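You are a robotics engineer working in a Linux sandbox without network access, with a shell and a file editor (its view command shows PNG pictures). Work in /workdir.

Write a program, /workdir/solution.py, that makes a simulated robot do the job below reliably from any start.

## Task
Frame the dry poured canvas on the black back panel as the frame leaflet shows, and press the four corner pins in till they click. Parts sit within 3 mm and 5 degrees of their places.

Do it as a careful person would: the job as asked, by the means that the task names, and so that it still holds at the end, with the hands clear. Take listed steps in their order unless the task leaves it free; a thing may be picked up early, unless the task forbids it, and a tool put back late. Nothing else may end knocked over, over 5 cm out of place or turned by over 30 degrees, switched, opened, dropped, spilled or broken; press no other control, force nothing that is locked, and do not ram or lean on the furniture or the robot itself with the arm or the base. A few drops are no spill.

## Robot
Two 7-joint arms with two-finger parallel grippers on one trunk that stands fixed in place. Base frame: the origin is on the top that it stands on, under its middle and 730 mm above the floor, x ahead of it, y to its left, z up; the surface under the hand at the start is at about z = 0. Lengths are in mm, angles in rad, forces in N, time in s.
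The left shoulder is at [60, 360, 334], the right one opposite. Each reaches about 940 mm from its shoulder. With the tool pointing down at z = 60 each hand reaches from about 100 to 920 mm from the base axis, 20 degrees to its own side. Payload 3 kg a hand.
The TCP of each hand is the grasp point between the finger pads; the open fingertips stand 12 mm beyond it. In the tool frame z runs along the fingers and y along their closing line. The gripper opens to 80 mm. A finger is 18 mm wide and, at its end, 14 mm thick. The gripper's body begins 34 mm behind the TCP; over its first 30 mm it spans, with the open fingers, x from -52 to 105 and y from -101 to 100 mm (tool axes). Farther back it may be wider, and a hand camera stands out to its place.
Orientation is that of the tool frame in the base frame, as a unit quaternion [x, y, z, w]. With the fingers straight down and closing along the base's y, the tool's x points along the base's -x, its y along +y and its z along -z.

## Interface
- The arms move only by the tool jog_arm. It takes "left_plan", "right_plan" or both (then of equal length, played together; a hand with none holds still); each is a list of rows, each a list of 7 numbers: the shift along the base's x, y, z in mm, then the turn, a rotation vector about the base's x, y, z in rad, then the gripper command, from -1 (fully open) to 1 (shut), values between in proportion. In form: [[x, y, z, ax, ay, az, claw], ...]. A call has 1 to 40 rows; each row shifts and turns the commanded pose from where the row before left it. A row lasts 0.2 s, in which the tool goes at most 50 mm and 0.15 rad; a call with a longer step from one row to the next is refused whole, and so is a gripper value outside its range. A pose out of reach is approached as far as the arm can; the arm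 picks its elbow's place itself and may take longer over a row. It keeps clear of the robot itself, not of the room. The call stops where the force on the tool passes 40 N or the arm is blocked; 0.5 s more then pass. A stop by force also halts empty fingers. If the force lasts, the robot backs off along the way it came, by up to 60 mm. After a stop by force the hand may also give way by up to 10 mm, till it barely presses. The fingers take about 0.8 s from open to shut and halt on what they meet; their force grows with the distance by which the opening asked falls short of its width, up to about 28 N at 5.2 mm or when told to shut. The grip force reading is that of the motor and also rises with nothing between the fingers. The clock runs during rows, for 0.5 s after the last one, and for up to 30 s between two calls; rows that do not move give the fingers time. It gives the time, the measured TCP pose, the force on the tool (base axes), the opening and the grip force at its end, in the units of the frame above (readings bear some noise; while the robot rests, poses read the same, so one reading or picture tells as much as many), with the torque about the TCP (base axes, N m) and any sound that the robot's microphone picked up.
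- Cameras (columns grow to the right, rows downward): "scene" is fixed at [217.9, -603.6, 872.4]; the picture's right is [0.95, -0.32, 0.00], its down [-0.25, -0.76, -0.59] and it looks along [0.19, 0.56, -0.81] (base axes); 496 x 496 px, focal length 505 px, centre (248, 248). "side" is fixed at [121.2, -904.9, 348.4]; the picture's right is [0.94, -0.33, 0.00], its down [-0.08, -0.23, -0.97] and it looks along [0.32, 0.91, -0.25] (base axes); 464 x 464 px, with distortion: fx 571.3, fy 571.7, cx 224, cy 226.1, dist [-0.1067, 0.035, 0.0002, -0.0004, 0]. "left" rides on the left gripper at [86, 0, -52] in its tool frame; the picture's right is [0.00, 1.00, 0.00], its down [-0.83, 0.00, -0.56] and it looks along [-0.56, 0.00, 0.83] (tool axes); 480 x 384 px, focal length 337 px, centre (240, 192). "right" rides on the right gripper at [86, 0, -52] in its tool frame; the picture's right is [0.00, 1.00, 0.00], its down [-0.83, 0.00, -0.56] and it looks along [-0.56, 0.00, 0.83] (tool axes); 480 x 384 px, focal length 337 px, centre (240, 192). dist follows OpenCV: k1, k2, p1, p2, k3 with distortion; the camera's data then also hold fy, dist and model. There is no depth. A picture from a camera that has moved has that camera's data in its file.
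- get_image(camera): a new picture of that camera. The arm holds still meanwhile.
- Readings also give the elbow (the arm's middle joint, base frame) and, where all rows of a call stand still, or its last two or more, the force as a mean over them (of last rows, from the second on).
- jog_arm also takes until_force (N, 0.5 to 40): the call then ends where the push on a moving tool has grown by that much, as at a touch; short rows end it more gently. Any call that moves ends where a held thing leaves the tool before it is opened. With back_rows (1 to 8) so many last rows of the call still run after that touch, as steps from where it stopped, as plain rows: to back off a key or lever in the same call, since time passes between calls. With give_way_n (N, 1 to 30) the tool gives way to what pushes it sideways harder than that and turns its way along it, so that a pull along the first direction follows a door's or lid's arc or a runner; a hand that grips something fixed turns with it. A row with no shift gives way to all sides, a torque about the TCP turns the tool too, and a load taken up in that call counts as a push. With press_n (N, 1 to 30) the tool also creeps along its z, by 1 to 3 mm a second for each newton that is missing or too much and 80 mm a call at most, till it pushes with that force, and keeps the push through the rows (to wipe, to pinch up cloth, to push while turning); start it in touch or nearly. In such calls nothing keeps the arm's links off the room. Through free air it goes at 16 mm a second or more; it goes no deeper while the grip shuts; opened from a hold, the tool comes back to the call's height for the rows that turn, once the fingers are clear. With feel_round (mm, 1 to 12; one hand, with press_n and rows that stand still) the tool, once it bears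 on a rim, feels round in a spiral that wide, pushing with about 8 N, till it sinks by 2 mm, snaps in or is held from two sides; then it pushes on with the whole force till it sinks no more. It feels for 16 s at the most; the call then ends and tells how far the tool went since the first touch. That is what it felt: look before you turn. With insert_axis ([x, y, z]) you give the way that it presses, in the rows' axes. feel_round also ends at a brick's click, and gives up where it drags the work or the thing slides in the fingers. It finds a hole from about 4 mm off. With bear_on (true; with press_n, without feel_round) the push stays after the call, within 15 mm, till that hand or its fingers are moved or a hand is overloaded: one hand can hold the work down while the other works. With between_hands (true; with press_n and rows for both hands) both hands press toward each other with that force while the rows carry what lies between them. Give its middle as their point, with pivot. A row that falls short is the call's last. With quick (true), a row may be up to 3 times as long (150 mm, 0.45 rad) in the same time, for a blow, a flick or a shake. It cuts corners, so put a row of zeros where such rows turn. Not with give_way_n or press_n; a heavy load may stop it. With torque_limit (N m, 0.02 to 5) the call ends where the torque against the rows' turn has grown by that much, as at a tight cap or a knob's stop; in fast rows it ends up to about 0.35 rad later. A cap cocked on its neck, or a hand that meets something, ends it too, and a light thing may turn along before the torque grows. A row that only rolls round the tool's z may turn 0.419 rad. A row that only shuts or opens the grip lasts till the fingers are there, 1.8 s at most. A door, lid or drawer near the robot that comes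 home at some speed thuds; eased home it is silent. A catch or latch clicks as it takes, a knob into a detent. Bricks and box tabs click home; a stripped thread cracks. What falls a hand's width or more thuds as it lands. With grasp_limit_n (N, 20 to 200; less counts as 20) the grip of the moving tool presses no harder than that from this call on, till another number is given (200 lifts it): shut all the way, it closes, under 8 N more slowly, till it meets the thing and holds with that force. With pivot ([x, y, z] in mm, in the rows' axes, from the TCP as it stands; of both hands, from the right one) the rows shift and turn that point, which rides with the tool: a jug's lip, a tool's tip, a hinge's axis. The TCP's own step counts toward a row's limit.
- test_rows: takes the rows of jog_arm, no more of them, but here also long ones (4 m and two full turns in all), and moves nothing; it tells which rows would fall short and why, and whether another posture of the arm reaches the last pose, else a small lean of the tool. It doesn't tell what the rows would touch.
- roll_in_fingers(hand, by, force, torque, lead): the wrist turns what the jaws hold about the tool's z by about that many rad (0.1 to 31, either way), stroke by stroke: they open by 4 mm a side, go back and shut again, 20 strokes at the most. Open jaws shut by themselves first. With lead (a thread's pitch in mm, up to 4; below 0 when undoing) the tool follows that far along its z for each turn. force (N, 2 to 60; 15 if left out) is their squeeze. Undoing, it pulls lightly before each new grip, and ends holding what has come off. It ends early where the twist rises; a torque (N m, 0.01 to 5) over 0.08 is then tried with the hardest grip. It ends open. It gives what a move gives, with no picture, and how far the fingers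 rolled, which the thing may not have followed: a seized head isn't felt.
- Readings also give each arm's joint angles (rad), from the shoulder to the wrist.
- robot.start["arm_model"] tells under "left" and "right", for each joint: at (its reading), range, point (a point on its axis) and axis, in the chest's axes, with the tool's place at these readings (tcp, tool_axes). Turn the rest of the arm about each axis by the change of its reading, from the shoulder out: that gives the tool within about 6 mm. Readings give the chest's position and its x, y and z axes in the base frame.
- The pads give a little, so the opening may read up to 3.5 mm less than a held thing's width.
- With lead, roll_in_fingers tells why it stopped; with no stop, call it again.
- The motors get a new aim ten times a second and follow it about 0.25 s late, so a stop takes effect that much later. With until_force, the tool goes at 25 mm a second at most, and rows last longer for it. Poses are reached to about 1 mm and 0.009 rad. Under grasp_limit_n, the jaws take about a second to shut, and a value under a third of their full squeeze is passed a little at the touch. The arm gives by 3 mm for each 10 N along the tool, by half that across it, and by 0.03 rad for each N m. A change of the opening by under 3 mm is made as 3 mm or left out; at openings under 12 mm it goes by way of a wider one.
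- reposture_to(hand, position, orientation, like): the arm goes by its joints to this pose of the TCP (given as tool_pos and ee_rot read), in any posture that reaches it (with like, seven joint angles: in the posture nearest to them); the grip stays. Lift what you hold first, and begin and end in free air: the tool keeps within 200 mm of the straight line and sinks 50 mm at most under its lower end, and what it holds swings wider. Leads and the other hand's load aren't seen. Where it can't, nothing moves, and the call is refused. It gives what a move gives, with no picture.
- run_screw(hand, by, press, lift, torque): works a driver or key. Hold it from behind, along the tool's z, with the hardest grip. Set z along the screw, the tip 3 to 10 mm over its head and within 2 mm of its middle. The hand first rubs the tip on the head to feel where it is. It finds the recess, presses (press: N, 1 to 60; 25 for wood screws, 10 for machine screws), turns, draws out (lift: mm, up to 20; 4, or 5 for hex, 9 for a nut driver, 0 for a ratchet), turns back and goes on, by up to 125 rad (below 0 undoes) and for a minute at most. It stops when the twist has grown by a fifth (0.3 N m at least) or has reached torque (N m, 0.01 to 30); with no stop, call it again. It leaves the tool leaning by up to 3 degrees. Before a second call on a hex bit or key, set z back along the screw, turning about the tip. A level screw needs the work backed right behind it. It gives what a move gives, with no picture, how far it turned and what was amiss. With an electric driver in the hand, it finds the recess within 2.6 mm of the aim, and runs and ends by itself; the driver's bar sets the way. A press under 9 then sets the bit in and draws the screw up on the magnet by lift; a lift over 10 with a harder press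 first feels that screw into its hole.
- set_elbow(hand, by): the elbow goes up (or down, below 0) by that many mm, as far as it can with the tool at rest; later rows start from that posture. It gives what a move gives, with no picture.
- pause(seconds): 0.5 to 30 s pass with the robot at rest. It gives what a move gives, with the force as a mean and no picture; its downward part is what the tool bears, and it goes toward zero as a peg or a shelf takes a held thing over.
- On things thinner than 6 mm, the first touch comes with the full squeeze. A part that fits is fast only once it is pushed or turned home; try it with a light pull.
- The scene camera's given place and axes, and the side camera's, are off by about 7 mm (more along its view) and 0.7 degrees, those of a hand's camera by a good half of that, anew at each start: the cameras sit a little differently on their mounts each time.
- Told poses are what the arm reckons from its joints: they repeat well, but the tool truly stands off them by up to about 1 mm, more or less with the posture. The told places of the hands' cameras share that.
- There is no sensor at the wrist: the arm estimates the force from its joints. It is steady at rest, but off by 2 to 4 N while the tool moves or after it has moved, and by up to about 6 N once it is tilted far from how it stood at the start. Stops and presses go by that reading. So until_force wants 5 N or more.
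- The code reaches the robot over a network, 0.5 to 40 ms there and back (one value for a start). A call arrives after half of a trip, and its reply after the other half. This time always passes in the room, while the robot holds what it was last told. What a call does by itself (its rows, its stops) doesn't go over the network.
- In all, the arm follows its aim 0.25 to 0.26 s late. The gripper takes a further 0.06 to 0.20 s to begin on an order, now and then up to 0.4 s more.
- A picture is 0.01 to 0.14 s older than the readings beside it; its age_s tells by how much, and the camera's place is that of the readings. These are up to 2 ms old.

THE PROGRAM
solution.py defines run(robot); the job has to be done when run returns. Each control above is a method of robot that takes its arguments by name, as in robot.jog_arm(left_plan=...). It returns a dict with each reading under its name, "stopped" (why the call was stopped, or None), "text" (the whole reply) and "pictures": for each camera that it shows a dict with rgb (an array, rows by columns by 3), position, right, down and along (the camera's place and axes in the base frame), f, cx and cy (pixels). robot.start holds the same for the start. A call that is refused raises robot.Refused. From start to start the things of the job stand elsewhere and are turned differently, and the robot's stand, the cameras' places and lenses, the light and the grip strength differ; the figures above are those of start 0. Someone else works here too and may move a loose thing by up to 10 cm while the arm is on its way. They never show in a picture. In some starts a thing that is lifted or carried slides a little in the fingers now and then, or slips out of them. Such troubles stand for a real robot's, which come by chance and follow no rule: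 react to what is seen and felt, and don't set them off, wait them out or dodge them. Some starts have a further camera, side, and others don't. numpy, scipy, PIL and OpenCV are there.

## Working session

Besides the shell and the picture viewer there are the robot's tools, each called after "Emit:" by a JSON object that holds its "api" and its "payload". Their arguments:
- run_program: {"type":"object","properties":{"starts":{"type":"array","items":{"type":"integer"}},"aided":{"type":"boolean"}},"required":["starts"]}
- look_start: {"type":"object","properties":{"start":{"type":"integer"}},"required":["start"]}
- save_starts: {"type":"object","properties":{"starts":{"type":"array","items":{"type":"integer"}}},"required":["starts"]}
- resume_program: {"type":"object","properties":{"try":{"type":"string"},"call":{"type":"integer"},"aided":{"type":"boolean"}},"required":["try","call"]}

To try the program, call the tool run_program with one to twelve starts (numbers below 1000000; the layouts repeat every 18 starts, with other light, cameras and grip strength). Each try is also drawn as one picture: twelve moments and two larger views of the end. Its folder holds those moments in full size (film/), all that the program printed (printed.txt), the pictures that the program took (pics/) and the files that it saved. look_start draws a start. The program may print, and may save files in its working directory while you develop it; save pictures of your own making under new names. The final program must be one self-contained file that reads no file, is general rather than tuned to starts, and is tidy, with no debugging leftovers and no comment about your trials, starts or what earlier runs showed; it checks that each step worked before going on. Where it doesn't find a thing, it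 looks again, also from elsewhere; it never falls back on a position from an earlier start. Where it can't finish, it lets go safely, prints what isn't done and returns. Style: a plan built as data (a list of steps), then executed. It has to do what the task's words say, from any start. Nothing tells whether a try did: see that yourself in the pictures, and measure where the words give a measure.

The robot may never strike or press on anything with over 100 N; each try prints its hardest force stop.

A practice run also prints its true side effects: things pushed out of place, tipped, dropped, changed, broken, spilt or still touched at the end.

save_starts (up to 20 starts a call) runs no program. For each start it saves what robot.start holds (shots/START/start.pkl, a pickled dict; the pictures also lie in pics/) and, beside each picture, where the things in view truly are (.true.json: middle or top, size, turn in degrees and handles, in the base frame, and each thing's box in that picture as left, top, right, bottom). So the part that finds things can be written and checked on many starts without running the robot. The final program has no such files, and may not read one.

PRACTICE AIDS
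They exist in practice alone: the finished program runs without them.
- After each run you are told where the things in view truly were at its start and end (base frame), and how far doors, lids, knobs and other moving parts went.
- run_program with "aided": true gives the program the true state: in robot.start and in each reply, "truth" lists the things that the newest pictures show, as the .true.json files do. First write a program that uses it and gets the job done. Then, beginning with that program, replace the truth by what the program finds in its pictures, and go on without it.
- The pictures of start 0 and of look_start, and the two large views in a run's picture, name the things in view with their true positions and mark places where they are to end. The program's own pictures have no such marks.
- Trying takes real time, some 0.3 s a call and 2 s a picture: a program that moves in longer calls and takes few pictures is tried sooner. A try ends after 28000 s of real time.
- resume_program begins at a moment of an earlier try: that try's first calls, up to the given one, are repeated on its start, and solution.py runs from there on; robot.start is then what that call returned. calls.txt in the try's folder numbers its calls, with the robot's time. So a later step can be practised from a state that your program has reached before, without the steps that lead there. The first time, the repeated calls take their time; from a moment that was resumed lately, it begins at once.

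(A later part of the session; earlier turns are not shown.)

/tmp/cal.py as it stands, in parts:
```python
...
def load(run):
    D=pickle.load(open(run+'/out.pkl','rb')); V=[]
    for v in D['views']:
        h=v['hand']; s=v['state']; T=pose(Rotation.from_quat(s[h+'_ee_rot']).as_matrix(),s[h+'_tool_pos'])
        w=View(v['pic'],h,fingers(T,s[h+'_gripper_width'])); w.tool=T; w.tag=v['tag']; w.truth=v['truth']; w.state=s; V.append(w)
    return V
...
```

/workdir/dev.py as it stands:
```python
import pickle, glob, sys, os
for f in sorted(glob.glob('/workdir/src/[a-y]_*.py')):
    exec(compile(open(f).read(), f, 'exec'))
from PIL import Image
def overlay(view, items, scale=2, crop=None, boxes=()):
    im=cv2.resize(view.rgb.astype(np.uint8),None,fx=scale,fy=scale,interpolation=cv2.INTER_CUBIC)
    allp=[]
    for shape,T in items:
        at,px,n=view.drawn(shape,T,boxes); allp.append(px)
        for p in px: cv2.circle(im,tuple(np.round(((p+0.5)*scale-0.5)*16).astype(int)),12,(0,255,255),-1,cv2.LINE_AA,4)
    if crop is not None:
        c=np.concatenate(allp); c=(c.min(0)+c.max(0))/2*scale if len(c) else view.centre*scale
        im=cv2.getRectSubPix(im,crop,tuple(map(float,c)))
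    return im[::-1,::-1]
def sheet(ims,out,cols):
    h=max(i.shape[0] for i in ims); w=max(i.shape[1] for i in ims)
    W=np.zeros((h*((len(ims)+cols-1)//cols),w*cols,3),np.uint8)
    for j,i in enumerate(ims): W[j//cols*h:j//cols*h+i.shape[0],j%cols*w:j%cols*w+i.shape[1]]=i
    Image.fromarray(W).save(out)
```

```bash
cd /workdir && cat /tmp/cal.py; echo ------; cat /tmp/dims2.py; echo -----; cat /tmp/furn.py; echo ----; cat solution.py
```

```text
exec(open('/workdir/dev.py').read())
def fingers(T,w):
    return [box((-13,13),(s*(w/2-4),s*(w/2+30)),(-40,14),T) for s in (-1,1)]
def load(run):
    D=pickle.load(open(run+'/out.pkl','rb')); V=[]
    for v in D['views']:
        h=v['hand']; s=v['state']; T=pose(Rotation.from_quat(s[h+'_ee_rot']).as_matrix(),s[h+'_tool_pos'])
        w=View(v['pic'],h,fingers(T,s[h+'_gripper_width'])); w.tool=T; w.tag=v['tag']; w.truth=v['truth']; w.state=s; V.append(w)
    return V
PEGS=[(a*40,b*30) for a in(-1,1) for b in (-1,1)]+[(a*90,b*40) for a in(-1,1) for b in (-1,1)]+[(a*40,b*90) for a in(-1,1) for b in (-1,1)]
def panel(half=100,r=4,rt=2.5,zt=8,h=12,hole=3.5,th=6,pi=(40,30),po=(90,40),hc=90):
    S=Shape([box((-half,half),(-half,half),(-th,0))]).add_prism([(-half,-th),(half,-th),(half,0),(-half,0)],half,4)
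    for a in(-1,1):
        for b in (-1,1):
            for x,y in (pi,po,po[::-1]): S.lathes.append((np.array([a*x,b*y,0.]),[(0,0),(r,0),(r,zt),(rt,h),(0,h)]))
            S.rings.append((np.array([a*hc,b*hc,0.]),hole,1))
    return S
def calibrate(V,S,P,zfree=False):
    M={h:np.eye(4) for h in('left','right')}
    for reach in (14,10,7,5,3,2,2,1.5):
        H=np.diag(np.r_[[1/16]*3,[1/0.01**2]*3,[1/16]*3,[1/0.01**2]*3,1e-4,1e-4,1e-4 if zfree else 1e6,1e12,1e12,1]*0.01); g=np.zeros(18); res=[]
        for v in V:
            v.camera=v.told@M[v.hand]
            at,sl,mf,w=v.edge_equations(S,P,reach,STOPS(P))
            J=np.zeros((len(at),18)); k=0 if v.hand=='left' else 6
            J[:,k:k+6]=-motion_rows(at,sl,v.camera); J[:,12:]=motion_rows(at,sl,P)
            H+=J.T*w@J; g+=J.T@(w*mf); res.append(np.sqrt((w*mf**2).sum()/w.sum()))
        d=np.linalg.solve(H,g); M['left']=M['left']@twist(d[:6]); M['right']=M['right']@twist(d[6:12]); P=P@twist(d[12:])
    return M,P,res
def STOPS(P): return [box((-41,41),(100.5,110),(-6,0),P@turn('z',a)) for a in (0,90,180,270)]
if __name__=='__main__':
  np.set_printoptions(precision=2,suppress=True,linewidth=160)
  for run,P0 in (('runs/005_start0',(353,-52)),('runs/005_start1',(353,-52)),('runs/006_start12',(353,98))):
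    V=load(run); C=[v for v in V if v.tag=='cal']; S=panel()
    for mode in('cam','tcp'):
        if mode=='tcp':
            N=np.mean([inverse(v.tool)@v.told for v in C],0); N[:3,:3]=Rotation.from_matrix(N[:3,:3]).as_matrix()
            for v in C: v.told=v.tool@N
        M,P,res=calibrate(C,S,shift(*P0,18),True)
        print(run,mode,P[:3,3],round(heading(P[:3,0]),2),[untwist(M[h])*[1,1,1,57.3,57.3,57.3] for h in M],np.array(res))
        E=[]
        for v in C:
            v.camera=v.told@M[v.hand]; Q,sh=fit(S,P,[v],(5,5,.01,.01,.01,5),STOPS(P)); E.append((untwist(inverse(P)@Q)*[1,1,1,57.3,57.3,57.3])[[0,1,5]])
        print(np.array(E).T)
------
exec(open("/tmp/dims.py").read().split("\nif __name__")[0])
def chroma(v):
    s=cv2.GaussianBlur(v.rgb,(0,0),0.7)
    c=np.clip(1-(s[...,2]+4)/(s[...,0]+4),0,0.8)*200
    im=np.dstack([c,s.mean(2)*0.3,0*c]).astype(np.float32)
    v.slopes=[cv2.Scharr(im,-1,dx,1-dx,scale=1/32) for dx in (1,0)]
V,P=get('runs/006_start12',(353,98))
def pin(rh=7.5,lh=9,rs=3,rt=1.5,lt=3,L=49,ch=0.5):
    S=Shape([]); S.lathes.append((np.zeros(3),[(0,-L),(rt,-L),(rs,-L+lt),(rs,-lh),(rh,-lh),(rh,-ch),(rh-ch,0),(0,0)])); return S
W=[v for v in V if v.tag=='pin']
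for v in W: chroma(v)
v=W[0]; hd=v.on_level(np.array([479-(1742-1440),383-217.]),7); tp=v.on_level(np.array([479-(1622-1440),383-174.]),28)
z=unit(hd-tp); x=unit(np.cross(UP,z)); T=pose(np.c_[x,np.cross(z,x),z],hd)
T,sh=fit(pin(),T,W,(5,5,5,15,15,.01),reaches=(15,10,8,6,4,3,2,2)); print(sh,T[:3,3],T[:3,2],apply(T,[0,0,-24.5]))
S,Ts=tune(pin,dict(rh=7.5,lh=9,rs=3,rt=1.5,lt=3,L=49,ch=0.5),T,W,(.5,.5,.3,1,1,.01))
ims=[overlay(v,[(S,T)],3,(420,420)) for v,T in zip(W,Ts)]
def spacer(L=74,h=16,H=25,m=49,c=3,w=10,wm=10):
    S=Shape([box((-L,L),(-w,w),(0,h)),box((-m,m),(-wm,wm),(h,H-c))]).add_prism([(-L,0),(L,0),(L,h),(m,h),(m,H-c),(m-c,H),(-m+c,H),(-m,H-c),(-m,h),(-L,h)],w); return S
W=[v for v in V if v.tag=='spacer'][1:]
T=shift(525,-186,10)@turn('z',87)@turn('x',90)@shift(0,0,-12.5)
B=[box((338,488),(-257,-107),(42,59))]
T,sh=fit(spacer(),T,W,(3,3,3,2,2,2),B); print(sh,apply(T,[0,0,12.5]))
S,Ts=tune(spacer,dict(L=74,h=16,H=25,m=49,c=3,w=10),T,W,(.5,.5,.5,.3,.3,.3),lambda T:B)
im2=[overlay(v,[(S,T)],2,(630,420),B) for v,T in zip(W[:1],Ts)]
im2.append(cv2.resize(np.clip(W[1].rgb[::-1,::-1][120:330,180:338]*1.3,0,255).astype(np.uint8),(630,840),interpolation=cv2.INTER_CUBIC))
im2[0]=np.vstack([im2[0],cv2.resize(np.clip(W[0].rgb[::-1,::-1][130:270,70:280]*1.3,0,255).astype(np.uint8),(630,420),interpolation=cv2.INTER_CUBIC)])
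Image.fromarray(np.vstack([np.hstack(ims),np.hstack(im2)])).save('v/a.png')
V,P=get('runs/005_start1',(353,-52))
def lower(L=100,H=34,h=17,m=80,w=10,r=3.5,hc=90):
    S=Shape([box((-L,L),(-w,w),(0,h)),box((-m,m),(-w,w),(h,H))]).add_prism([(-L,0),(L,0),(L,h),(m,h),(m,H),(-m,H),(-m,h),(-L,h)],w)
    S.rings=[(np.array([s*hc,0,h]),r,1) for s in(-1,1)]; return S
def upper(L=100,H=34,h=17,m=80,w=10,r=3.5,hc=90):
    S=Shape([box((-L,L),(-w,w),(h,H)),box((-m,m),(-w,w),(0,h))]).add_prism([(-m,0),(m,0),(m,h),(L,h),(L,H),(-L,H),(-L,h),(-m,h)],w)
    S.rings=[(np.array([s*hc,0,H]),r,1) for s in(-1,1)]; return S
for mk,T in((lower,shift(419,104,12)@turn('z',-15)),(upper,shift(353,171,12))):
    W=[v for v in V if len(v.drawn(mk(),T)[0])>60]
    T,sh=fit(mk(),T,W,(3,3,1,1,1,2)); print(len(W),sh,T[:3,3])
    S,Ts=tune(mk,dict(L=100,H=34,h=17,m=80,w=10,r=3.5,hc=90),T,W,(.5,.5,.3,.1,.1,.1))
-----
exec(open("/tmp/dims.py").read().split("\nif __name__")[0])
import json
def get2(run,P0):
    V=load(run); M,P,res=calibrate([v for v in V if v.tag=='cal'],panel(h=10,zt=7,th=8,r=3.8,rt=2.7),shift(*P0,20),True)
    for v in V: v.camera=v.told@M[v.hand]
    return V,P
def bx(x0,x1,y0,y1,z0,z1):
    S=Shape([box((x0,x1),(y0,y1),(z0,z1))]).add_prism([(x0,z0),(x1,z0),(x1,z1),(x0,z1)],(y1-y0)/2); S.edges[:,0,1]+=(y0+y1)/2; return S
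if __name__=='__main__':
    V,P=get2('runs/007_start194',(353,48)); P[2,3]-=20
    tiny=(.01,)*6
    print('holder'); tune(lambda **k:bx(z0=12,**k),dict(x0=-90,x1=90,y0=-169,y1=-147,z1=55),P,V,tiny)
    print('stop'); tune(lambda **k:bx(z0=12,**k),dict(x0=-40,x1=40,y0=101,y1=109,z1=18),P,V,tiny,lambda T:[box((-100,100),(-100,100),(12,20),T)])
    print('canvas'); tune(lambda **k:bx(z0=42,**k),dict(x0=-15,x1=135,y0=-355,y1=-205,z1=59),P,V,tiny)
    V,P=get2('runs/006_start12',(353,98)); P[2,3]-=20
    v=[v for v in V if v.tag=='canvas'][0]
    def px(x,y,col,row): return np.array([479-(x-480*col),383-(y-384*row)],float)
    print('rest',[v.on_level(px(x,y,2,1),12)-P[:3,3] for x,y in((1088,614),(1293,600))])
    V3=pickle.load(open('runs/003_start11/out.pkl','rb')); w=View(V3[11]['pictures']['right'])
    print('rest',[w.on_level(np.array([479-x/1.3,383-(y-499)/1.3]),12)-[303,-2,0] for x,y in((232,719),(252,719),(361,721),(381,721))])
    H=[v for v in V if v.tag=='hand']
    def onplane(v,p,axis):
        s=v.state; T=pose(Rotation.from_quat(s['left_ee_rot']).as_matrix(),s['left_tool_pos'])
        e=apply(inverse(T),v.eye); r=inverse(T)[:3,:3]@v.camera[:3,:3]@np.r_[(p-v.centre)/v.f,1]; k,val=axis
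        return (e+r*(val-e[k])/r[k]).round(1)
    print('camera',[onplane(H[0],px(x,y,1,0),(1,-14)) for x,y in((627,188),(650,170),(665,188),(642,207))])
    print('bar',[onplane(H[0],px(x,y,1,0),(1,0)) for x,y in((662,182),(712,161))])
    print('box',[onplane(H[0],px(x,y,1,0),(1,-17)) for x,y in((778,171),(800,172),(800,211),(778,211))])
    print('body',[onplane(H[0],px(x,y,1,0),(1,-95)) for x,y in((726,250),(773,250),(724,200),(776,200),(724,150),(776,150))])
    print('body mid',[onplane(H[0],px(x,y,1,0),(1,0)) for x,y in((696,142),(790,142),(696,20),(795,20),(560,80),(640,95),(690,95))])
    print('front',[onplane(H[1],px(x,y,2,0),(0,-15)) for x,y in((1117,220),(1331,220),(1122,146),(1328,148),(1115,130),(1325,115))],[onplane(H[1],px(x,y,2,0),(0,-52)) for x,y in((1206,180),(1245,223))])
    print('finger',[onplane(H[4],px(x,y,1,1),(0,9)) for x,y in((610,624),(642,624),(610,590),(583,550),(582,531),(614,550),(630,586),(836,624),(836,590),(864,548),(864,531))],[onplane(H[4],px(x,y,1,1),(0,0)) for x,y in((647,600),(798,600))])
    print('body',[onplane(H[4],px(x,y,1,1),(0,15)) for x,y in((520,528),(930,528),(494,500),(950,500))])
    ims=[cv2.resize(np.clip(H[4].rgb[::-1,::-1][135:255,90:190]*2,0,255).astype(np.uint8),None,fx=5,fy=5,interpolation=cv2.INTER_CUBIC),cv2.resize(np.clip(H[4].rgb[::-1,::-1][0:120,20:140]*2.5,0,255).astype(np.uint8),None,fx=5,fy=5,interpolation=cv2.INTER_CUBIC)]
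    # leaflet
    A=[View(o['pictures']['right']) for o in V3[:8]]
    def rect(v,a,foot=495.5):
        T=shift(foot,-27,0)@turn('y',-a); G=np.stack(np.meshgrid(np.arange(330,-20,-1.),np.arange(230,-230,-1.),indexing='ij'),-1); G=apply(T,np.dstack([G,0*G[...,0]]))
        return v.sample(v.rgb,v.project(G)),v.shows(G.reshape(-1,3)).reshape(G.shape[:2])
    w=View(pickle.load(open('runs/005_start1/out.pkl','rb'))['views'][0]['pic'])
    big=View(dict(json.load(open('runs/003_start11/pics/005_right.json')),rgb=np.array(Image.open('runs/003_start11/pics/005_right.png'))))
    res={}
    for a in range(56,68):
      for foot in range(490,504,2):
        b,_=rect(big,a,foot); hp=lambda i:i.mean(2)-cv2.GaussianBlur(i.mean(2),(0,0),5); res[a,foot]=np.mean([np.corrcoef(hp(b)[m],hp(r)[m])[0,1] for r,m in(rect(v,a,foot) for v in A)])
    k=max(res,key=res.get); print(k,res[k]); ims.append(cv2.resize(rect(big,*k)[0].astype(np.uint8),None,fx=2,fy=2))
    sheet([np.hstack(ims[:2]),ims[2]],'v/a.png',1)
----
import numpy as np, pickle, time
from scipy.spatial.transform import Rotation as Rot
CAM=np.array([86.,0,-52])
DOWN=Rot.from_quat([0,1,0,0])
def ori(pitch,yaw): return Rot.from_euler('z',yaw,degrees=True)*Rot.from_euler('y',pitch,degrees=True)*DOWN
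class X:
    def __init__(s,robot):
        s.robot=robot; s.st=dict(robot.start); s.out=[]; s.claw={'left':-1,'right':-1}; s.log=open('log.txt','w')
    def p(s,*a): print(*a,file=s.log,flush=True)
    def pose(s,h): return np.array(s.st[h+'_tool_pos']), Rot.from_quat(s.st[h+'_ee_rot'])
    def rows(s,h,p,R,step=40,n=None):
        p0,R0=s.pose(h); d=np.array(p)-p0; rv=(R*R0.inv()).as_rotvec()
        n=n or int(max(np.linalg.norm(d)/step,np.linalg.norm(rv)/0.13))+1
        return [[*(d/n),*(rv/n),s.claw[h]]]*n
    def jog(s,**k):
        r=s.robot.jog_arm(**k); s.st.update(r); return r
    def move(s,h,p,R=None,step=40,**k):
        R=s.pose(h)[1] if R is None else R
        r=s.jog(**{h+'_plan':s.rows(h,p,R,step)},**k)
        p1,R1=s.pose(h)
        if np.linalg.norm(p1-p)>2 or r['stopped']: s.p(h,p,'err',np.round(p1-p,1),round((R1*R.inv()).magnitude(),4),r['stopped'])
        return r
    def grip(s,h,c,n=5,**k):
        s.claw[h]=c; r=s.jog(**{h+'_plan':[[0,0,0,0,0,0,c]]*n},**k); s.p('grip',h,c,r[h+'_gripper_width'],r[h+'_gripper_force']); return r
    def shot(s,h,tag=''):
        g=s.robot.get_image(camera=h)
        s.out.append(dict(tag=tag,hand=h,pic=g['pictures'][h],state={k:v for k,v in s.st.items() if k not in('text','pictures','truth','arm_model')},truth=g.get('truth')))
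        return g
    def look(s,h,campos,pitch,yaw=0,tag=''):
        R=ori(pitch,yaw); s.move(h,np.array(campos)-R.apply(CAM),R); return s.shot(h,tag)
    def aim(s,h,target,dist,pitch,yaw,tag=''):
        return s.look(h,np.array(target)-dist*ori(pitch,yaw).apply([-0.562,0,0.827]),pitch,yaw,tag)
    def save(s): pickle.dump(dict(views=s.out,start=s.robot.start),open('out.pkl','wb'))
def run(robot):
    x=X(robot)
    x.move('left',[380,430,350],DOWN); x.move('right',[380,-330,350],DOWN)
    g=x.look('right',[330,20,440],34,0,'first')
    P=np.array([t['centre'] for t in g['truth'] if t['name'] in('back panel','framing board')][0]); P[2]=20
    for h,s in (('right',-1),('left',1)):
        if s>0: x.move(h,[380,200,300],DOWN)
        x.aim(h,P,240,20,s*50,'cal'); x.aim(h,P,240,-5,0,'cal'); x.aim(h,P,240,34,0,'cal');  x.aim(h,P,240,10,-s*100,'cal')
        for dy in ((-120,-245,-370) if s<0 else (60,200,340)):
            x.look(h,[P[0],P[1]+dy,345],34,-s*90,'survey')
        x.move(h,[380,s*430,350],DOWN)
    x.save()
```

View /workdir/start0/pics/000_scene.png

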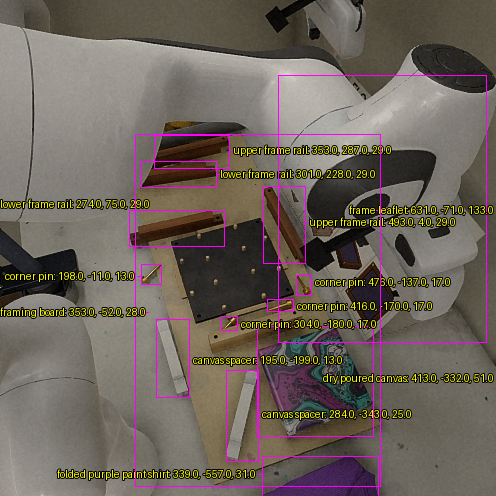

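View /workdir/v/scenes0.png

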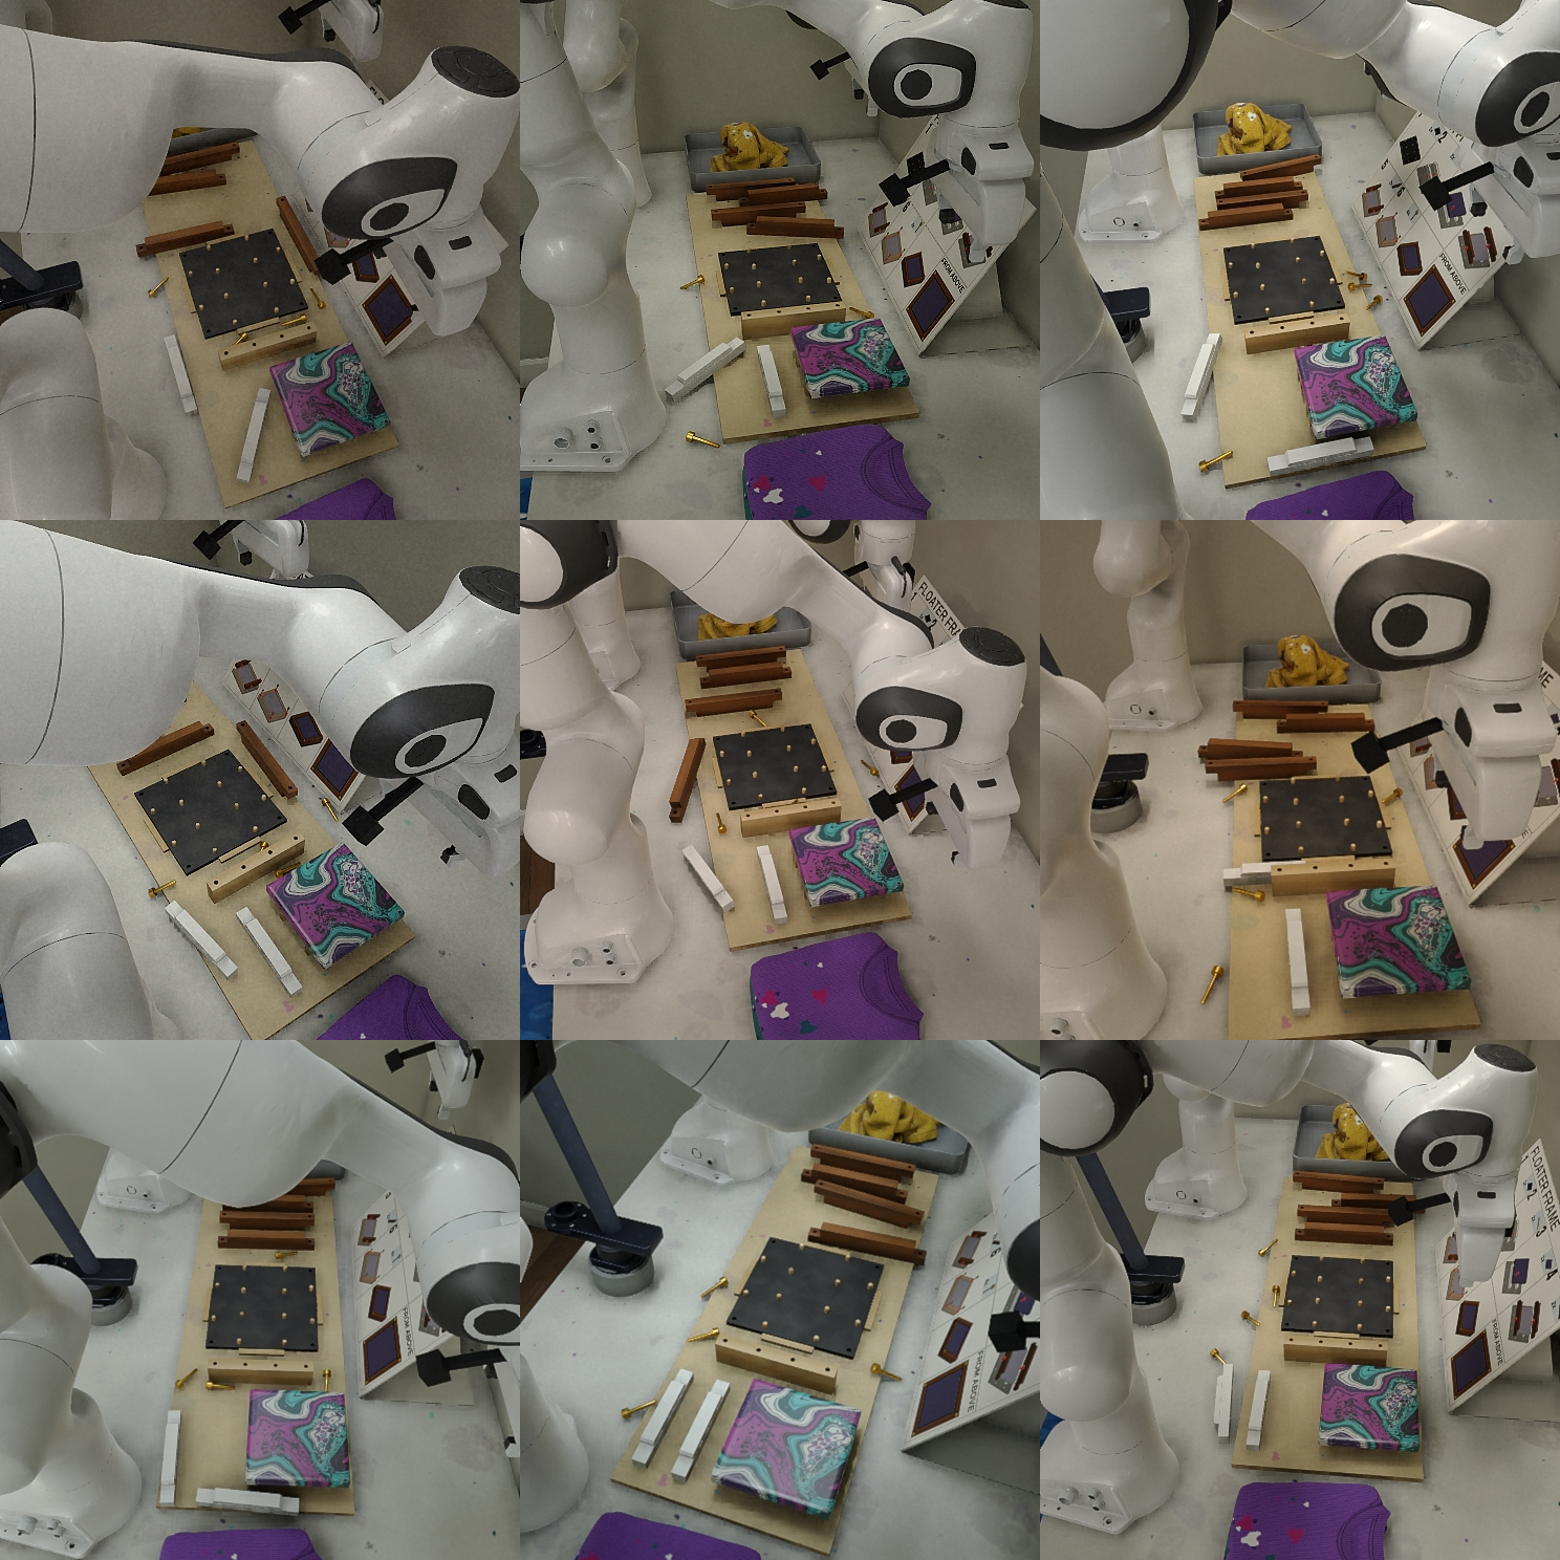

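```bash
cd /workdir && ls shots runs runs/007_start180; cat shots/0/*/000_scene.true.json 2>/dev/null | head -c 5000; nproc; free -g; python3 -c "
import pickle
D=pickle.load(open('runs/007_start180/out.pkl','rb'))
print(D['start']['arm_model'])
print(D['start']['text'])
print(D['views'][0]['truth'])
"
```

```text
runs:
002_start11
003_start11
005_start0
005_start1
006_start12
007_start180
007_start181
007_start182
007_start183
007_start184
007_start185
007_start188
007_start189
007_start190
007_start192
007_start194
007_start197

runs/007_start180:
calls.txt
film
film.png
log.txt
out.pkl
pics
printed.txt
solution.py

shots:
0
1
10
1000
1001
11
12
13
14
15
16
17
18
19
2
20
21
3
36
37
38
4
5
54
6
7
8
9
{"time_s": 0.0, "things": [{"name": "canvas spacer", "centre": [195.0, -199.0, 13.0], "size": [148.0, 20.0, 25.0], "yaw": 92.0, "tilt": 0, "foot_top_z": [0.0, 25.0], "box": [156, 319, 189, 397]}, {"name": "canvas spacer", "centre": [284.0, -343.0, 25.0], "size": [148.0, 20.0, 25.0], "yaw": 58.0, "tilt": 0, "foot_top_z": [12.0, 37.0], "box": [226, 370, 258, 461]}, {"name": "dry poured canvas", "centre": [413.0, -332.0, 51.0], "size": [150.0, 150.0, 17.0], "yaw": -90.0, "tilt": 0, "foot_top_z": [42.0, 59.0], "box": [257, 326, 373, 436]}, {"name": "lower frame rail", "centre": [274.0, 75.0, 29.0], "size": [200.0, 20.0, 34.0], "yaw": -3.0, "tilt": 0, "foot_top_z": [12.0, 46.0], "box": [129, 210, 224, 246]}, {"name": "upper frame rail", "centre": [493.0, 4.0, 29.0], "size": [200.0, 20.0, 34.0], "yaw": -88.0, "tilt": 0, "foot_top_z": [12.0, 46.0], "box": [263, 186, 305, 263]}, {"name": "lower frame rail", "centre": [301.0, 228.0, 29.0], "size": [200.0, 20.0, 34.0], "yaw": -8.0, "tilt": 0, "foot_top_z": [12.0, 46.0], "box": [141, 161, 216, 187]}, {"name": "upper frame rail", "centre":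 [353.0, 287.0, 29.0], "size": [200.0, 20.0, 34.0], "yaw": 0.0, "tilt": 0, "foot_top_z": [12.0, 46.0], "box": [154, 135, 229, 168]}, {"name": "corner pin", "centre": [416.0, -170.0, 17.0], "size": [15.0, 15.0, 49.0], "yaw": 110.0, "tilt": 83, "foot_top_z": [6.0, 29.0], "box": [267, 299, 293, 311]}, {"name": "corner pin", "centre": [476.0, -137.0, 17.0], "size": [15.0, 15.0, 49.0], "yaw": 29.0, "tilt": 83, "foot_top_z": [6.0, 29.0], "box": [296, 275, 311, 295]}, {"name": "corner pin", "centre": [198.0, -11.0, 13.0], "size": [15.0, 15.0, 49.0], "yaw": -163.0, "tilt": 103, "foot_top_z": [-1.0, 26.0], "box": [141, 264, 161, 284]}, {"name": "corner pin", "centre": [304.0, -180.0, 17.0], "size": [15.0, 15.0, 49.0], "yaw": 139.0, "tilt": 83, "foot_top_z": [6.0, 29.0], "box": [221, 316, 237, 330]}, {"name": "frame leaflet", "centre": [631.0, -71.0, 133.0], "size": [420.0, 193.0, 265.0], "yaw": -88.0, "tilt": 0, "foot_top_z": [0.0, 265.0], "box": [278, 75, 486, 342]}, {"name": "folded purple paint shirt", "centre": [339.0, -557.0, 31.0], "size": [189.0, 229.0, 21.0], "yaw": -89.0, "tilt": 0, "foot_top_z": [21.0, 42.0], "box": [262, 456, 378, 496]}, {"name": "folded teal paint shirt", "centre": [338.0, -565.0, 10.0], "size": [189.0, 229.0, 21.0], "yaw": -91.0, "tilt": 0, "foot_top_z": [-2.0, 22.0]}, {"name": "framing board", "centre": [353.0, -52.0, 28.0], "size": [760.0, 290.0, 55.0], "yaw": -90.0, "tilt": 0, "foot_top_z": [0.0, 55.0], "box": [135, 134, 380, 486]}]}2
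               total        used        free      shared  buff/cache   available
Mem:               3           0           3           0           0           3
Swap:              0           0           0
{'left': {'at': [0.72169, 0.12723, -0.2344, 2.13698, 0.03805, 0.88087, 0.46478], 'range': [[-2.86234, 2.86234], [-1.72788, 1.72788], [-2.86234, 2.86234], [0.10472, 3.03687], [-2.86234, 2.86234], [-0.57596, 3.12414], [-3.64774, 2.07694]], 'point': [[60.0, 360.0, 0.0], [60.0, 360.0, 0.0], [90.1, 333.5, 313.5], [162.5, 295.3, 303.3], [472.8, 136.2, 122.6], [472.8, 136.2, 122.6], [551.5, 96.7, 15.6]], 'axis': [[0.0, 0.0, -1.0], [0.6607, 0.7507, 0.0], [-0.0953, 0.0838, -0.9919], [0.4697, 0.8824, 0.0295], [-0.6896, 0.3458, 0.6363], [0.4484, 0.8938, 0.0002], [-0.0003, 0.0, 1.0]], 'slides': [False, False, False, False, False, False, False], 'tcp': [551.5, 96.7, -84.4], 'tool_axes': [[-1.0, 0.0001, -0.0003], [0.0001, 1.0, 0.0], [0.0003, 0.0, -1.0]]}, 'right': {'at': [-0.18937, -0.18221, 0.00873, 2.48081, 0.00175, 0.84317, -0.18274], 'range': [[-2.86234, 2.86234], [-1.72788, 1.72788], [-2.86234, 2.86234], [0.10472, 3.03687], [-2.86234, 2.86234], [-0.57596, 3.12414], [-3.64774, 2.07694]], 'point': [[60.0, -360.0, 0.0], [60.0, -360.0, 0.0], [3.8, -349.2, 310.8], [83.6, -363.8, 325.8], [419.5, -425.6, 131.9], [419.5, -425.6, 131.9], [506.1, -441.5, 24.9]], 'axis': [[0.0, 0.0, 1.0], [0.1883, 0.9821, 0.0], [-0.178, 0.0341, 0.9834], [0.1799, 0.9837, -0.0016], [0.7343, -0.1354, -0.6652], [0.181, 0.9835, -0.0003], [-0.0002, -0.0003, -1.0]], 'slides': [False, False, False, False, False, False, False], 'tcp': [506.0, -441.5, -75.1], 'tool_axes': [[-1.0, -0.0007, 0.0002], [-0.0007, 1.0, -0.0003], [-0.0002, -0.0003, -1.0]]}}
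t: 0.0
left_tool_pos: [551.5, 96.8, 249.4]
left_ee_rot: [0.0, 1.0, 0.0, 0.0]
left_contact_force: [0.0, 0.0, 0.0]
left_torque: [0.0, 0.0, 0.0]
left_gripper_width: 80.0
left_gripper_force: 0.1
left_joint angles: [0.723, 0.127, -0.234, 2.136, 0.038, 0.881, 0.464]
left_elbow: [163.1, 295.1, 637.1]
right_tool_pos: [505.9, -441.6, 258.9]
right_ee_rot: [0.0, 1.0, 0.0, 0.0]
right_contact_force: [0.0, 0.0, 0.0]
right_torque: [0.0, 0.0, 0.0]
right_gripper_width: 80.0
right_gripper_force: 0.0
right_joint angles: [-0.19, -0.182, 0.009, 2.48, 0.002, 0.843, -0.183]
right_elbow: [84.1, -363.8, 660.0]
chest position: [-0.0, 0.2, 333.9]
chest axes: [[1.0, 0.0, 0.0], [0.0, 1.0, 0.0], [0.0, 0.0, 1.0]]
[{'name': 'canvas spacer', 'centre': [195.0, -199.0, 13.0], 'size': [148.0, 20.0, 25.0], 'yaw': 92.0, 'tilt': 0, 'foot_top_z': [0.0, 25.0]}, {'name': 'canvas spacer', 'centre': [284.0, -343.0, 25.0], 'size': [148.0, 20.0, 25.0], 'yaw': 58.0, 'tilt': 0, 'foot_top_z': [12.0, 37.0]}, {'name': 'dry poured canvas', 'centre': [413.0, -332.0, 51.0], 'size': [150.0, 150.0, 17.0], 'yaw': -90.0, 'tilt': 0, 'foot_top_z': [42.0, 59.0]}, {'name': 'lower frame rail', 'centre': [274.0, 75.0, 29.0], 'size': [200.0, 20.0, 34.0], 'yaw': -3.0, 'tilt': 0, 'foot_top_z': [12.0, 46.0]}, {'name': 'upper frame rail', 'centre': [493.0, 4.0, 29.0], 'size': [200.0, 20.0, 34.0], 'yaw': -88.0, 'tilt': 0, 'foot_top_z': [12.0, 46.0]}, {'name': 'lower frame rail', 'centre': [301.0, 228.0, 29.0], 'size': [200.0, 20.0, 34.0], 'yaw': -8.0, 'tilt': 0, 'foot_top_z': [12.0, 46.0]}, {'name': 'upper frame rail', 'centre': [353.0, 287.0, 29.0], 'size': [200.0, 20.0, 34.0], 'yaw': 0.0, 'tilt': 0, 'foot_top_z': [12.0, 46.0]}, {'name': 'corner pin', 'centre': [416.0, -170.0, 17.0], 'size': [15.0, 15.0, 49.0], 'yaw': 110.0, 'tilt': 83, 'foot_top_z':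 [6.0, 29.0]}, {'name': 'corner pin', 'centre': [476.0, -137.0, 17.0], 'size': [15.0, 15.0, 49.0], 'yaw': 29.0, 'tilt': 83, 'foot_top_z': [6.0, 29.0]}, {'name': 'corner pin', 'centre': [198.0, -11.0, 13.0], 'size': [15.0, 15.0, 49.0], 'yaw': -163.0, 'tilt': 103, 'foot_top_z': [-1.0, 26.0]}, {'name': 'corner pin', 'centre': [304.0, -180.0, 17.0], 'size': [15.0, 15.0, 49.0], 'yaw': 139.0, 'tilt': 83, 'foot_top_z': [6.0, 29.0]}, {'name': 'yellow paint shirt', 'centre': [369.0, 471.0, 36.0], 'corners': [[486.0, 518.0, 12.0], [403.0, 570.0, 6.0], [269.0, 400.0, 8.0], [318.0, 370.0, 8.0]], 'top_z': 115.0, 'own_corners': [[373.0, 392.0, 5.0], [365.0, 464.0, 5.0], [467.0, 520.0, 5.0], [292.0, 416.0, 5.0]], 'lies_open': 0.2, 'neck': [392.0, 555.0, 9.0]}, {'name': 'back panel', 'centre': [353.0, -52.0, 21.0], 'size': [200.0, 200.0, 18.0], 'yaw': -90.0, 'tilt': 0, 'foot_top_z': [12.0, 30.0]}, {'name': 'laundry tray', 'centre': [378.0, 468.0, 25.0], 'size': [310.0, 240.0, 50.0], 'yaw': 0.0, 'tilt': 0, 'foot_top_z': [0.0, 50.0]}, {'name': 'framing board', 'centre': [353.0, -52.0, 28.0], 'size': [760.0, 290.0, 55.0], 'yaw': -90.0, 'tilt': 0, 'foot_top_z': [0.0, 55.0]}, {'name': 'frame leaflet', 'centre': [631.0, -71.0, 133.0], 'size': [420.0, 193.0, 265.0], 'yaw': -88.0, 'tilt': 0, 'foot_top_z': [0.0, 265.0]}]
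```

```bash
cd /workdir && ls runs/003_start11/pics | head -40; python3 montage.py v/a.png 3 1.2 1 $(ls runs/003_start11/pics/*right.png | sed -n 2,7p); cat montage.py
```

```text
000_left.json
000_left.png
000_right.json
000_right.png
000_scene.json
000_scene.png
000_side.json
000_side.png
005_right.json
005_right.png
007_right.json
007_right.png
009_right.json
009_right.png
011_right.json
011_right.png
014_right.json
014_right.png
016_right.json
016_right.png
018_right.json
018_right.png
020_right.json
020_right.png
023_right.json
023_right.png
025_right.json
025_right.png
027_right.json
027_right.png
030_right.json
030_right.png
032_right.json
032_right.png
034_right.json
034_right.png
038_left.json
038_left.png
041_left.json
041_left.png
import sys
from PIL import Image
def montage(files,out,cols,scale=1.0,rot=False):
    ims=[Image.open(f).convert('RGB') for f in files]
    if rot: ims=[i.rotate(180) for i in ims]
    w=int(max(i.width for i in ims)*scale);h=int(max(i.height for i in ims)*scale)
    W=Image.new('RGB',(cols*w,h*((len(ims)+cols-1)//cols)))
    for j,i in enumerate(ims): W.paste(i.resize((int(i.width*scale),int(i.height*scale)),Image.LANCZOS),((j%cols)*w,(j//cols)*h))
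    W.save(out)
if __name__=='__main__':
    montage(sys.argv[5:],sys.argv[1],int(sys.argv[2]),float(sys.argv[3]),int(sys.argv[4]))
```

View /workdir/v/a.png

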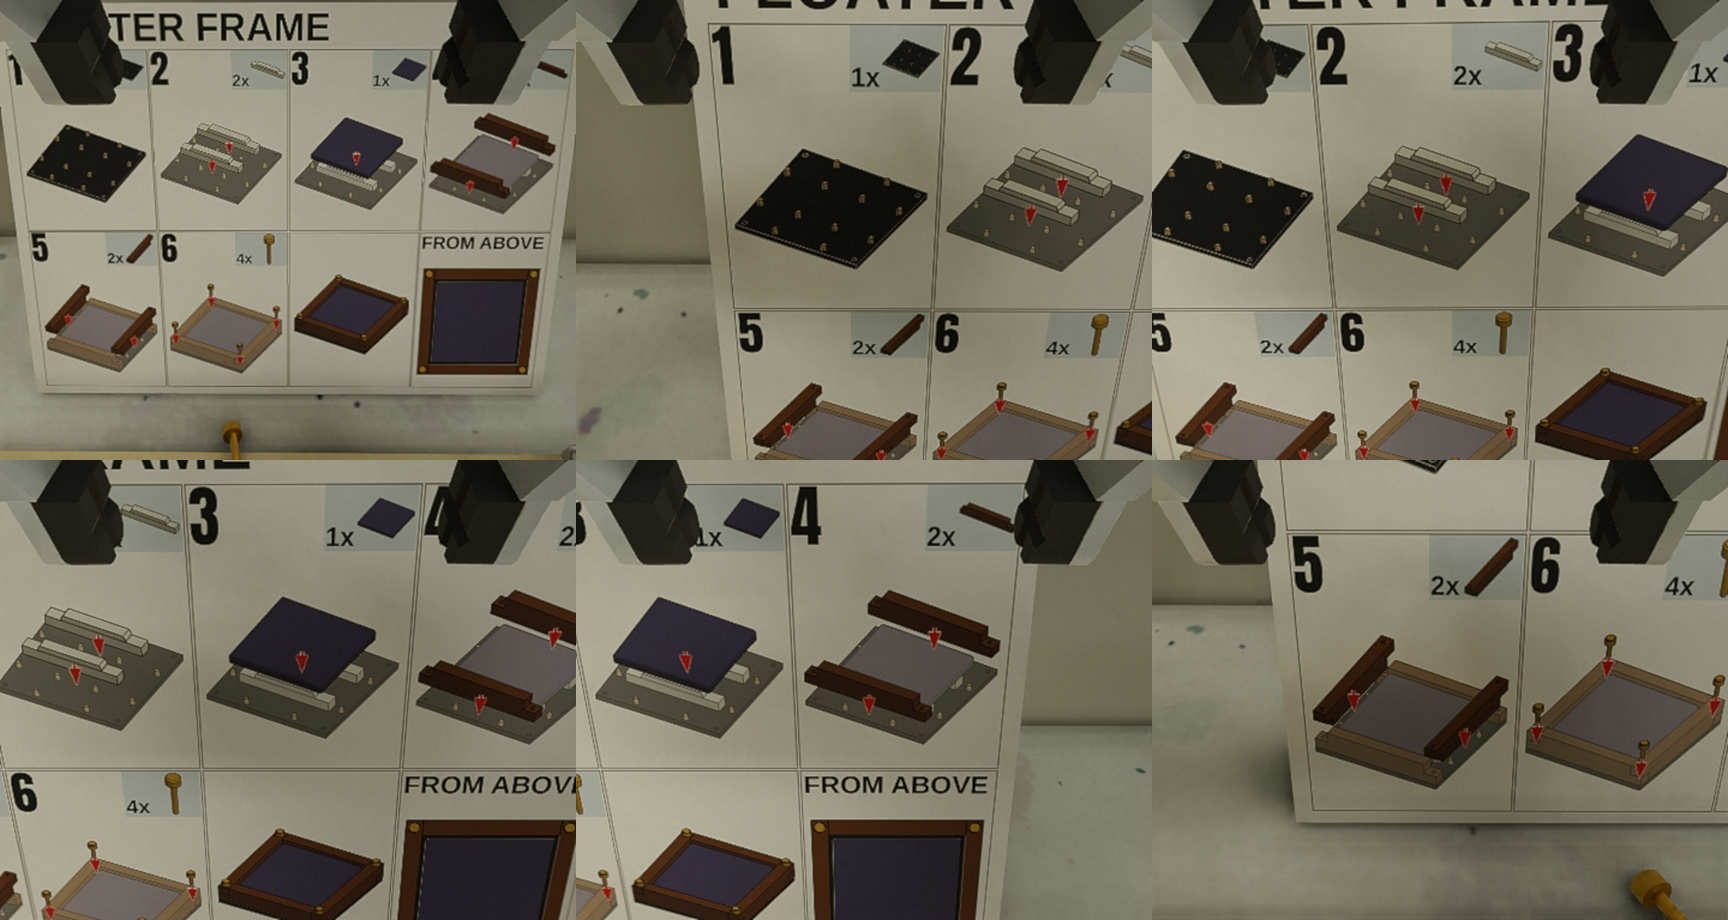

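```bash
cd /workdir && cat > /tmp/lay.py <<'E'
import json,glob
short={'canvas spacer':'S','lower frame rail':'Lo','upper frame rail':'Up','corner pin':'p','frame leaflet':'leaf','framing board':'B'}
for n in range(18):
    seen={}
    for f in glob.glob(f'shots/{n}/pics/*.true.json')+glob.glob(f'shots/{n+18}/pics/*.true.json')+glob.glob(f'shots/{n+36}/pics/*.true.json'):
        for t in json.load(open(f))['things']:
            if t['name'] in short: seen[(short[t['name']],*map(int,t['centre']))]=(int(t['yaw']),t.get('tilt',0))
    B=[k for k in seen if k[0]=='B'][0]
    print(f'L{n} P={B[1:3]}',' '.join(f"{k[0]}({k[1]-B[1]},{k[2]-B[2]},{k[3]};{v[0]}{'/'+str(v[1]) if v[1] else ''})" for k,v in sorted(seen.items()) if k[0]!='B'))
E
python3 /tmp/lay.py
```

```text
L0 P=(353, -52) Lo(-79,127,29;-3) Lo(-52,280,29;-8) S(-158,-147,13;92) S(-69,-291,25;58) Up(0,339,29;0) Up(140,56,29;-88) leaf(278,-19,133;-88) p(-155,41,13;-163/103) p(-49,-128,17;139/83) p(63,-118,17;110/83) p(123,-85,17;29/83)
L1 P=(353, -52) Lo(66,156,29;-15) Lo(68,301,29;3) S(-155,-236,23;34/9) S(-60,-280,25;-90) Up(0,223,29;0) Up(0,339,29;0) leaf(292,-43,133;-92) p(-172,-374,6;65/83) p(-172,-373,6;65/83) p(-158,14,12;177/65) p(16,-182,17;-106/83) p(124,-136,17;60/83)
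L2 P=(303, 98) Lo(-42,183,29;180) Lo(0,281,29;0) S(-162,-196,21;-112/13) S(-9,-369,25;1) Up(0,223,29;0) Up(63,343,29;12) leaf(294,0,133;-90) p(-152,-342,13;-172/105) p(141,-24,18;29/119) p(142,-53,16;20/77) p(153,-98,13;25/103)
L3 P=(353, -52) Lo(0,165,29;0) Lo(0,281,29;0) S(-135,-210,25;101) S(-60,-280,25;-90) Up(-68,355,29;168) Up(139,29,29;86) leaf(290,78,133;-90) p(-142,-100,17;155/116) p(20,-133,17;-82/83) p(46,-181,17;-70/83) p(183,-118,5;171/83)
L4 P=(353, -52) Lo(-162,-6,26;69/12) Lo(0,281,29;0) S(-159,-244,21;-71/15) S(-60,-280,25;-90) Up(-42,187,29;0) Up(0,339,29;0) leaf(292,-3,133;-89) p(-120,-128,17;160/83) p(0,136,17;6/83) p(5,-123,21;-139/93) p(182,-32,5;-164/83)
L5 P=(353, -52) Lo(-115,188,29;169) Lo(39,278,29;-3) S(-82,-133,25;179) S(-60,-280,25;-90) Up(-95,126,29;179) Up(-50,339,29;-6) leaf(277,12,133;-88) p(-168,-301,5;163/83) p(-144,72,15;154/76) p(-121,-163,17;85/83) p(125,35,21;41/93)Traceback (most recent call last):
  File "/tmp/lay.py", line 8, in <module>
    B=[k for k in seen if k[0]=='B'][0]
      ~~~~~~~~~~~~~~~~~~~~~~~~~~~~~~^^^
IndexError: list index out of range
```

```bash
cd /workdir && sed -i "s/'framing board':'B'/'framing board':'B','back panel':'B'/; s/B=\[k for k in seen if k\[0\]=='B'\]\[0\]/B=([k for k in seen if k[0]=='B']+[('B',0,0)])[0]/" /tmp/lay.py && python3 /tmp/lay.py | tail -12
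```

```text
L6 P=(0, 0) Lo(303,163,29;0) Lo(303,279,29;0) S(172,-308,25;93) S(292,-374,25;-4) Up(303,221,29;0) Up(352,332,29;6) leaf(573,20,133;-92) p(179,-165,17;120/83) p(237,-181,17;65/83) p(346,135,17;110/83) p(415,-169,17;-27/83)
L7 P=(303, 48) Lo(0,281,29;0) Lo(61,133,29;-177) S(-115,-280,25;-90) S(-60,-280,25;-90) Up(0,339,29;0) Up(39,226,29;174) leaf(292,-7,133;-90) p(-156,-275,12;-152/102) p(-146,-38,15;154/74) p(-122,-135,17;148/83) p(152,-106,12;40/65)
L8 P=(353, 48) Lo(0,165,29;0) Lo(68,274,29;3) S(-176,-264,10;96/90) S(-115,-280,25;-90) Up(-21,339,29;-4) Up(0,223,29;0) leaf(284,-40,133;-90) p(-196,-172,5;-136/83) p(-157,-75,12;150/101) p(-150,129,13;-39/106) p(-119,-19,17;-21/83)
L9 P=(353, 48) Lo(0,281,29;0) Lo(46,170,29;-2) S(-128,-120,25;89) S(-95,-291,25;30) Up(0,223,29;0) Up(0,339,29;0) leaf(285,87,133;-91) p(-137,-355,17;101/80) p(-133,100,17;-99/82) p(22,-386,12;-93/65) p(121,-146,17;80/83)
L10 P=(303, 98) Lo(0,165,29;0) Lo(0,281,29;0) S(-139,-250,25;65) S(-60,-280,25;-90) Up(0,223,29;0) Up(0,339,29;0) leaf(289,7,133;-93) p(-121,-374,16;-9/79) p(-13,-135,17;-57/83) p(143,57,17;45/116) p(160,78,5;-16/83)
L11 P=(0, 0) Lo(303,163,29;0) Lo(303,279,29;0) S(188,-282,25;-90) S(243,-282,25;-90) Up(303,221,29;0) Up(303,337,29;0) leaf(592,-27,133;-90) p(140,-242,5;173/83) p(231,-120,17;47/83) p(378,-160,40;-90) p(446,10,16;30/113)
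L12 P=(353, 98) Lo(-55,156,29;17) Lo(0,281,29;0) S(-161,-258,21;73/15) S(172,-284,10;87/90) Up(-63,350,29;-169) Up(0,223,29;0) leaf(297,-24,133;-91) p(-77,-377,17;-104/116) p(158,-61,12;28/65)
L13 P=(353, -2) Lo(0,165,29;0) Lo(0,281,29;0) S(-141,-297,25;-92) S(-60,-280,25;-90) Up(-35,377,29;-1) Up(0,223,29;0) leaf(290,28,133;-91) p(-152,76,13;-152/104) p(-87,129,17;-68/83) p(94,-121,17;-39/83) p(158,16,5;-44/83)
L14 P=(353, 48) Lo(0,165,29;0) Lo(0,281,29;0) S(-115,-280,25;-90) S(-60,-280,25;-90) Up(-18,345,29;-170) Up(0,223,29;0) leaf(298,-28,133;-90) p(145,-13,15;53/111) p(151,35,12;0/65)
L15 P=(353, -52) Lo(0,281,29;0) Lo(20,174,29;-1) S(-115,-280,25;-90) S(-60,-280,25;-90) Up(0,223,29;0) Up(0,339,29;0) leaf(258,-85,133;-90) p(-183,-267,5;-17/83) p(-130,-120,17;148/83) p(-80,-386,12;-88/65) p(136,-35,17;-26/83)
L16 P=(353, 48) Lo(-17,135,29;-3) Lo(0,281,29;0) S(-135,-265,25;88) S(-60,-280,25;-90) Up(22,231,29;175) Up(90,365,29;-175) leaf(294,0,133;-90) p(-124,73,17;94/83) p(-66,-385,12;-92/65) p(143,-177,17;18/83) p(156,-35,12;-27/65)
L17 P=(303, -52) Lo(-40,268,29;-4) Lo(61,138,29;179) S(-115,-280,25;-90) S(-61,-288,25;77) Up(-69,187,29;-4) Up(52,345,29;-175) leaf(283,27,133;-89) p(-142,5,16;173/77) p(-127,-55,17;-103/83) p(-107,-134,17;169/83) p(-6,-138,17;-109/83)
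```

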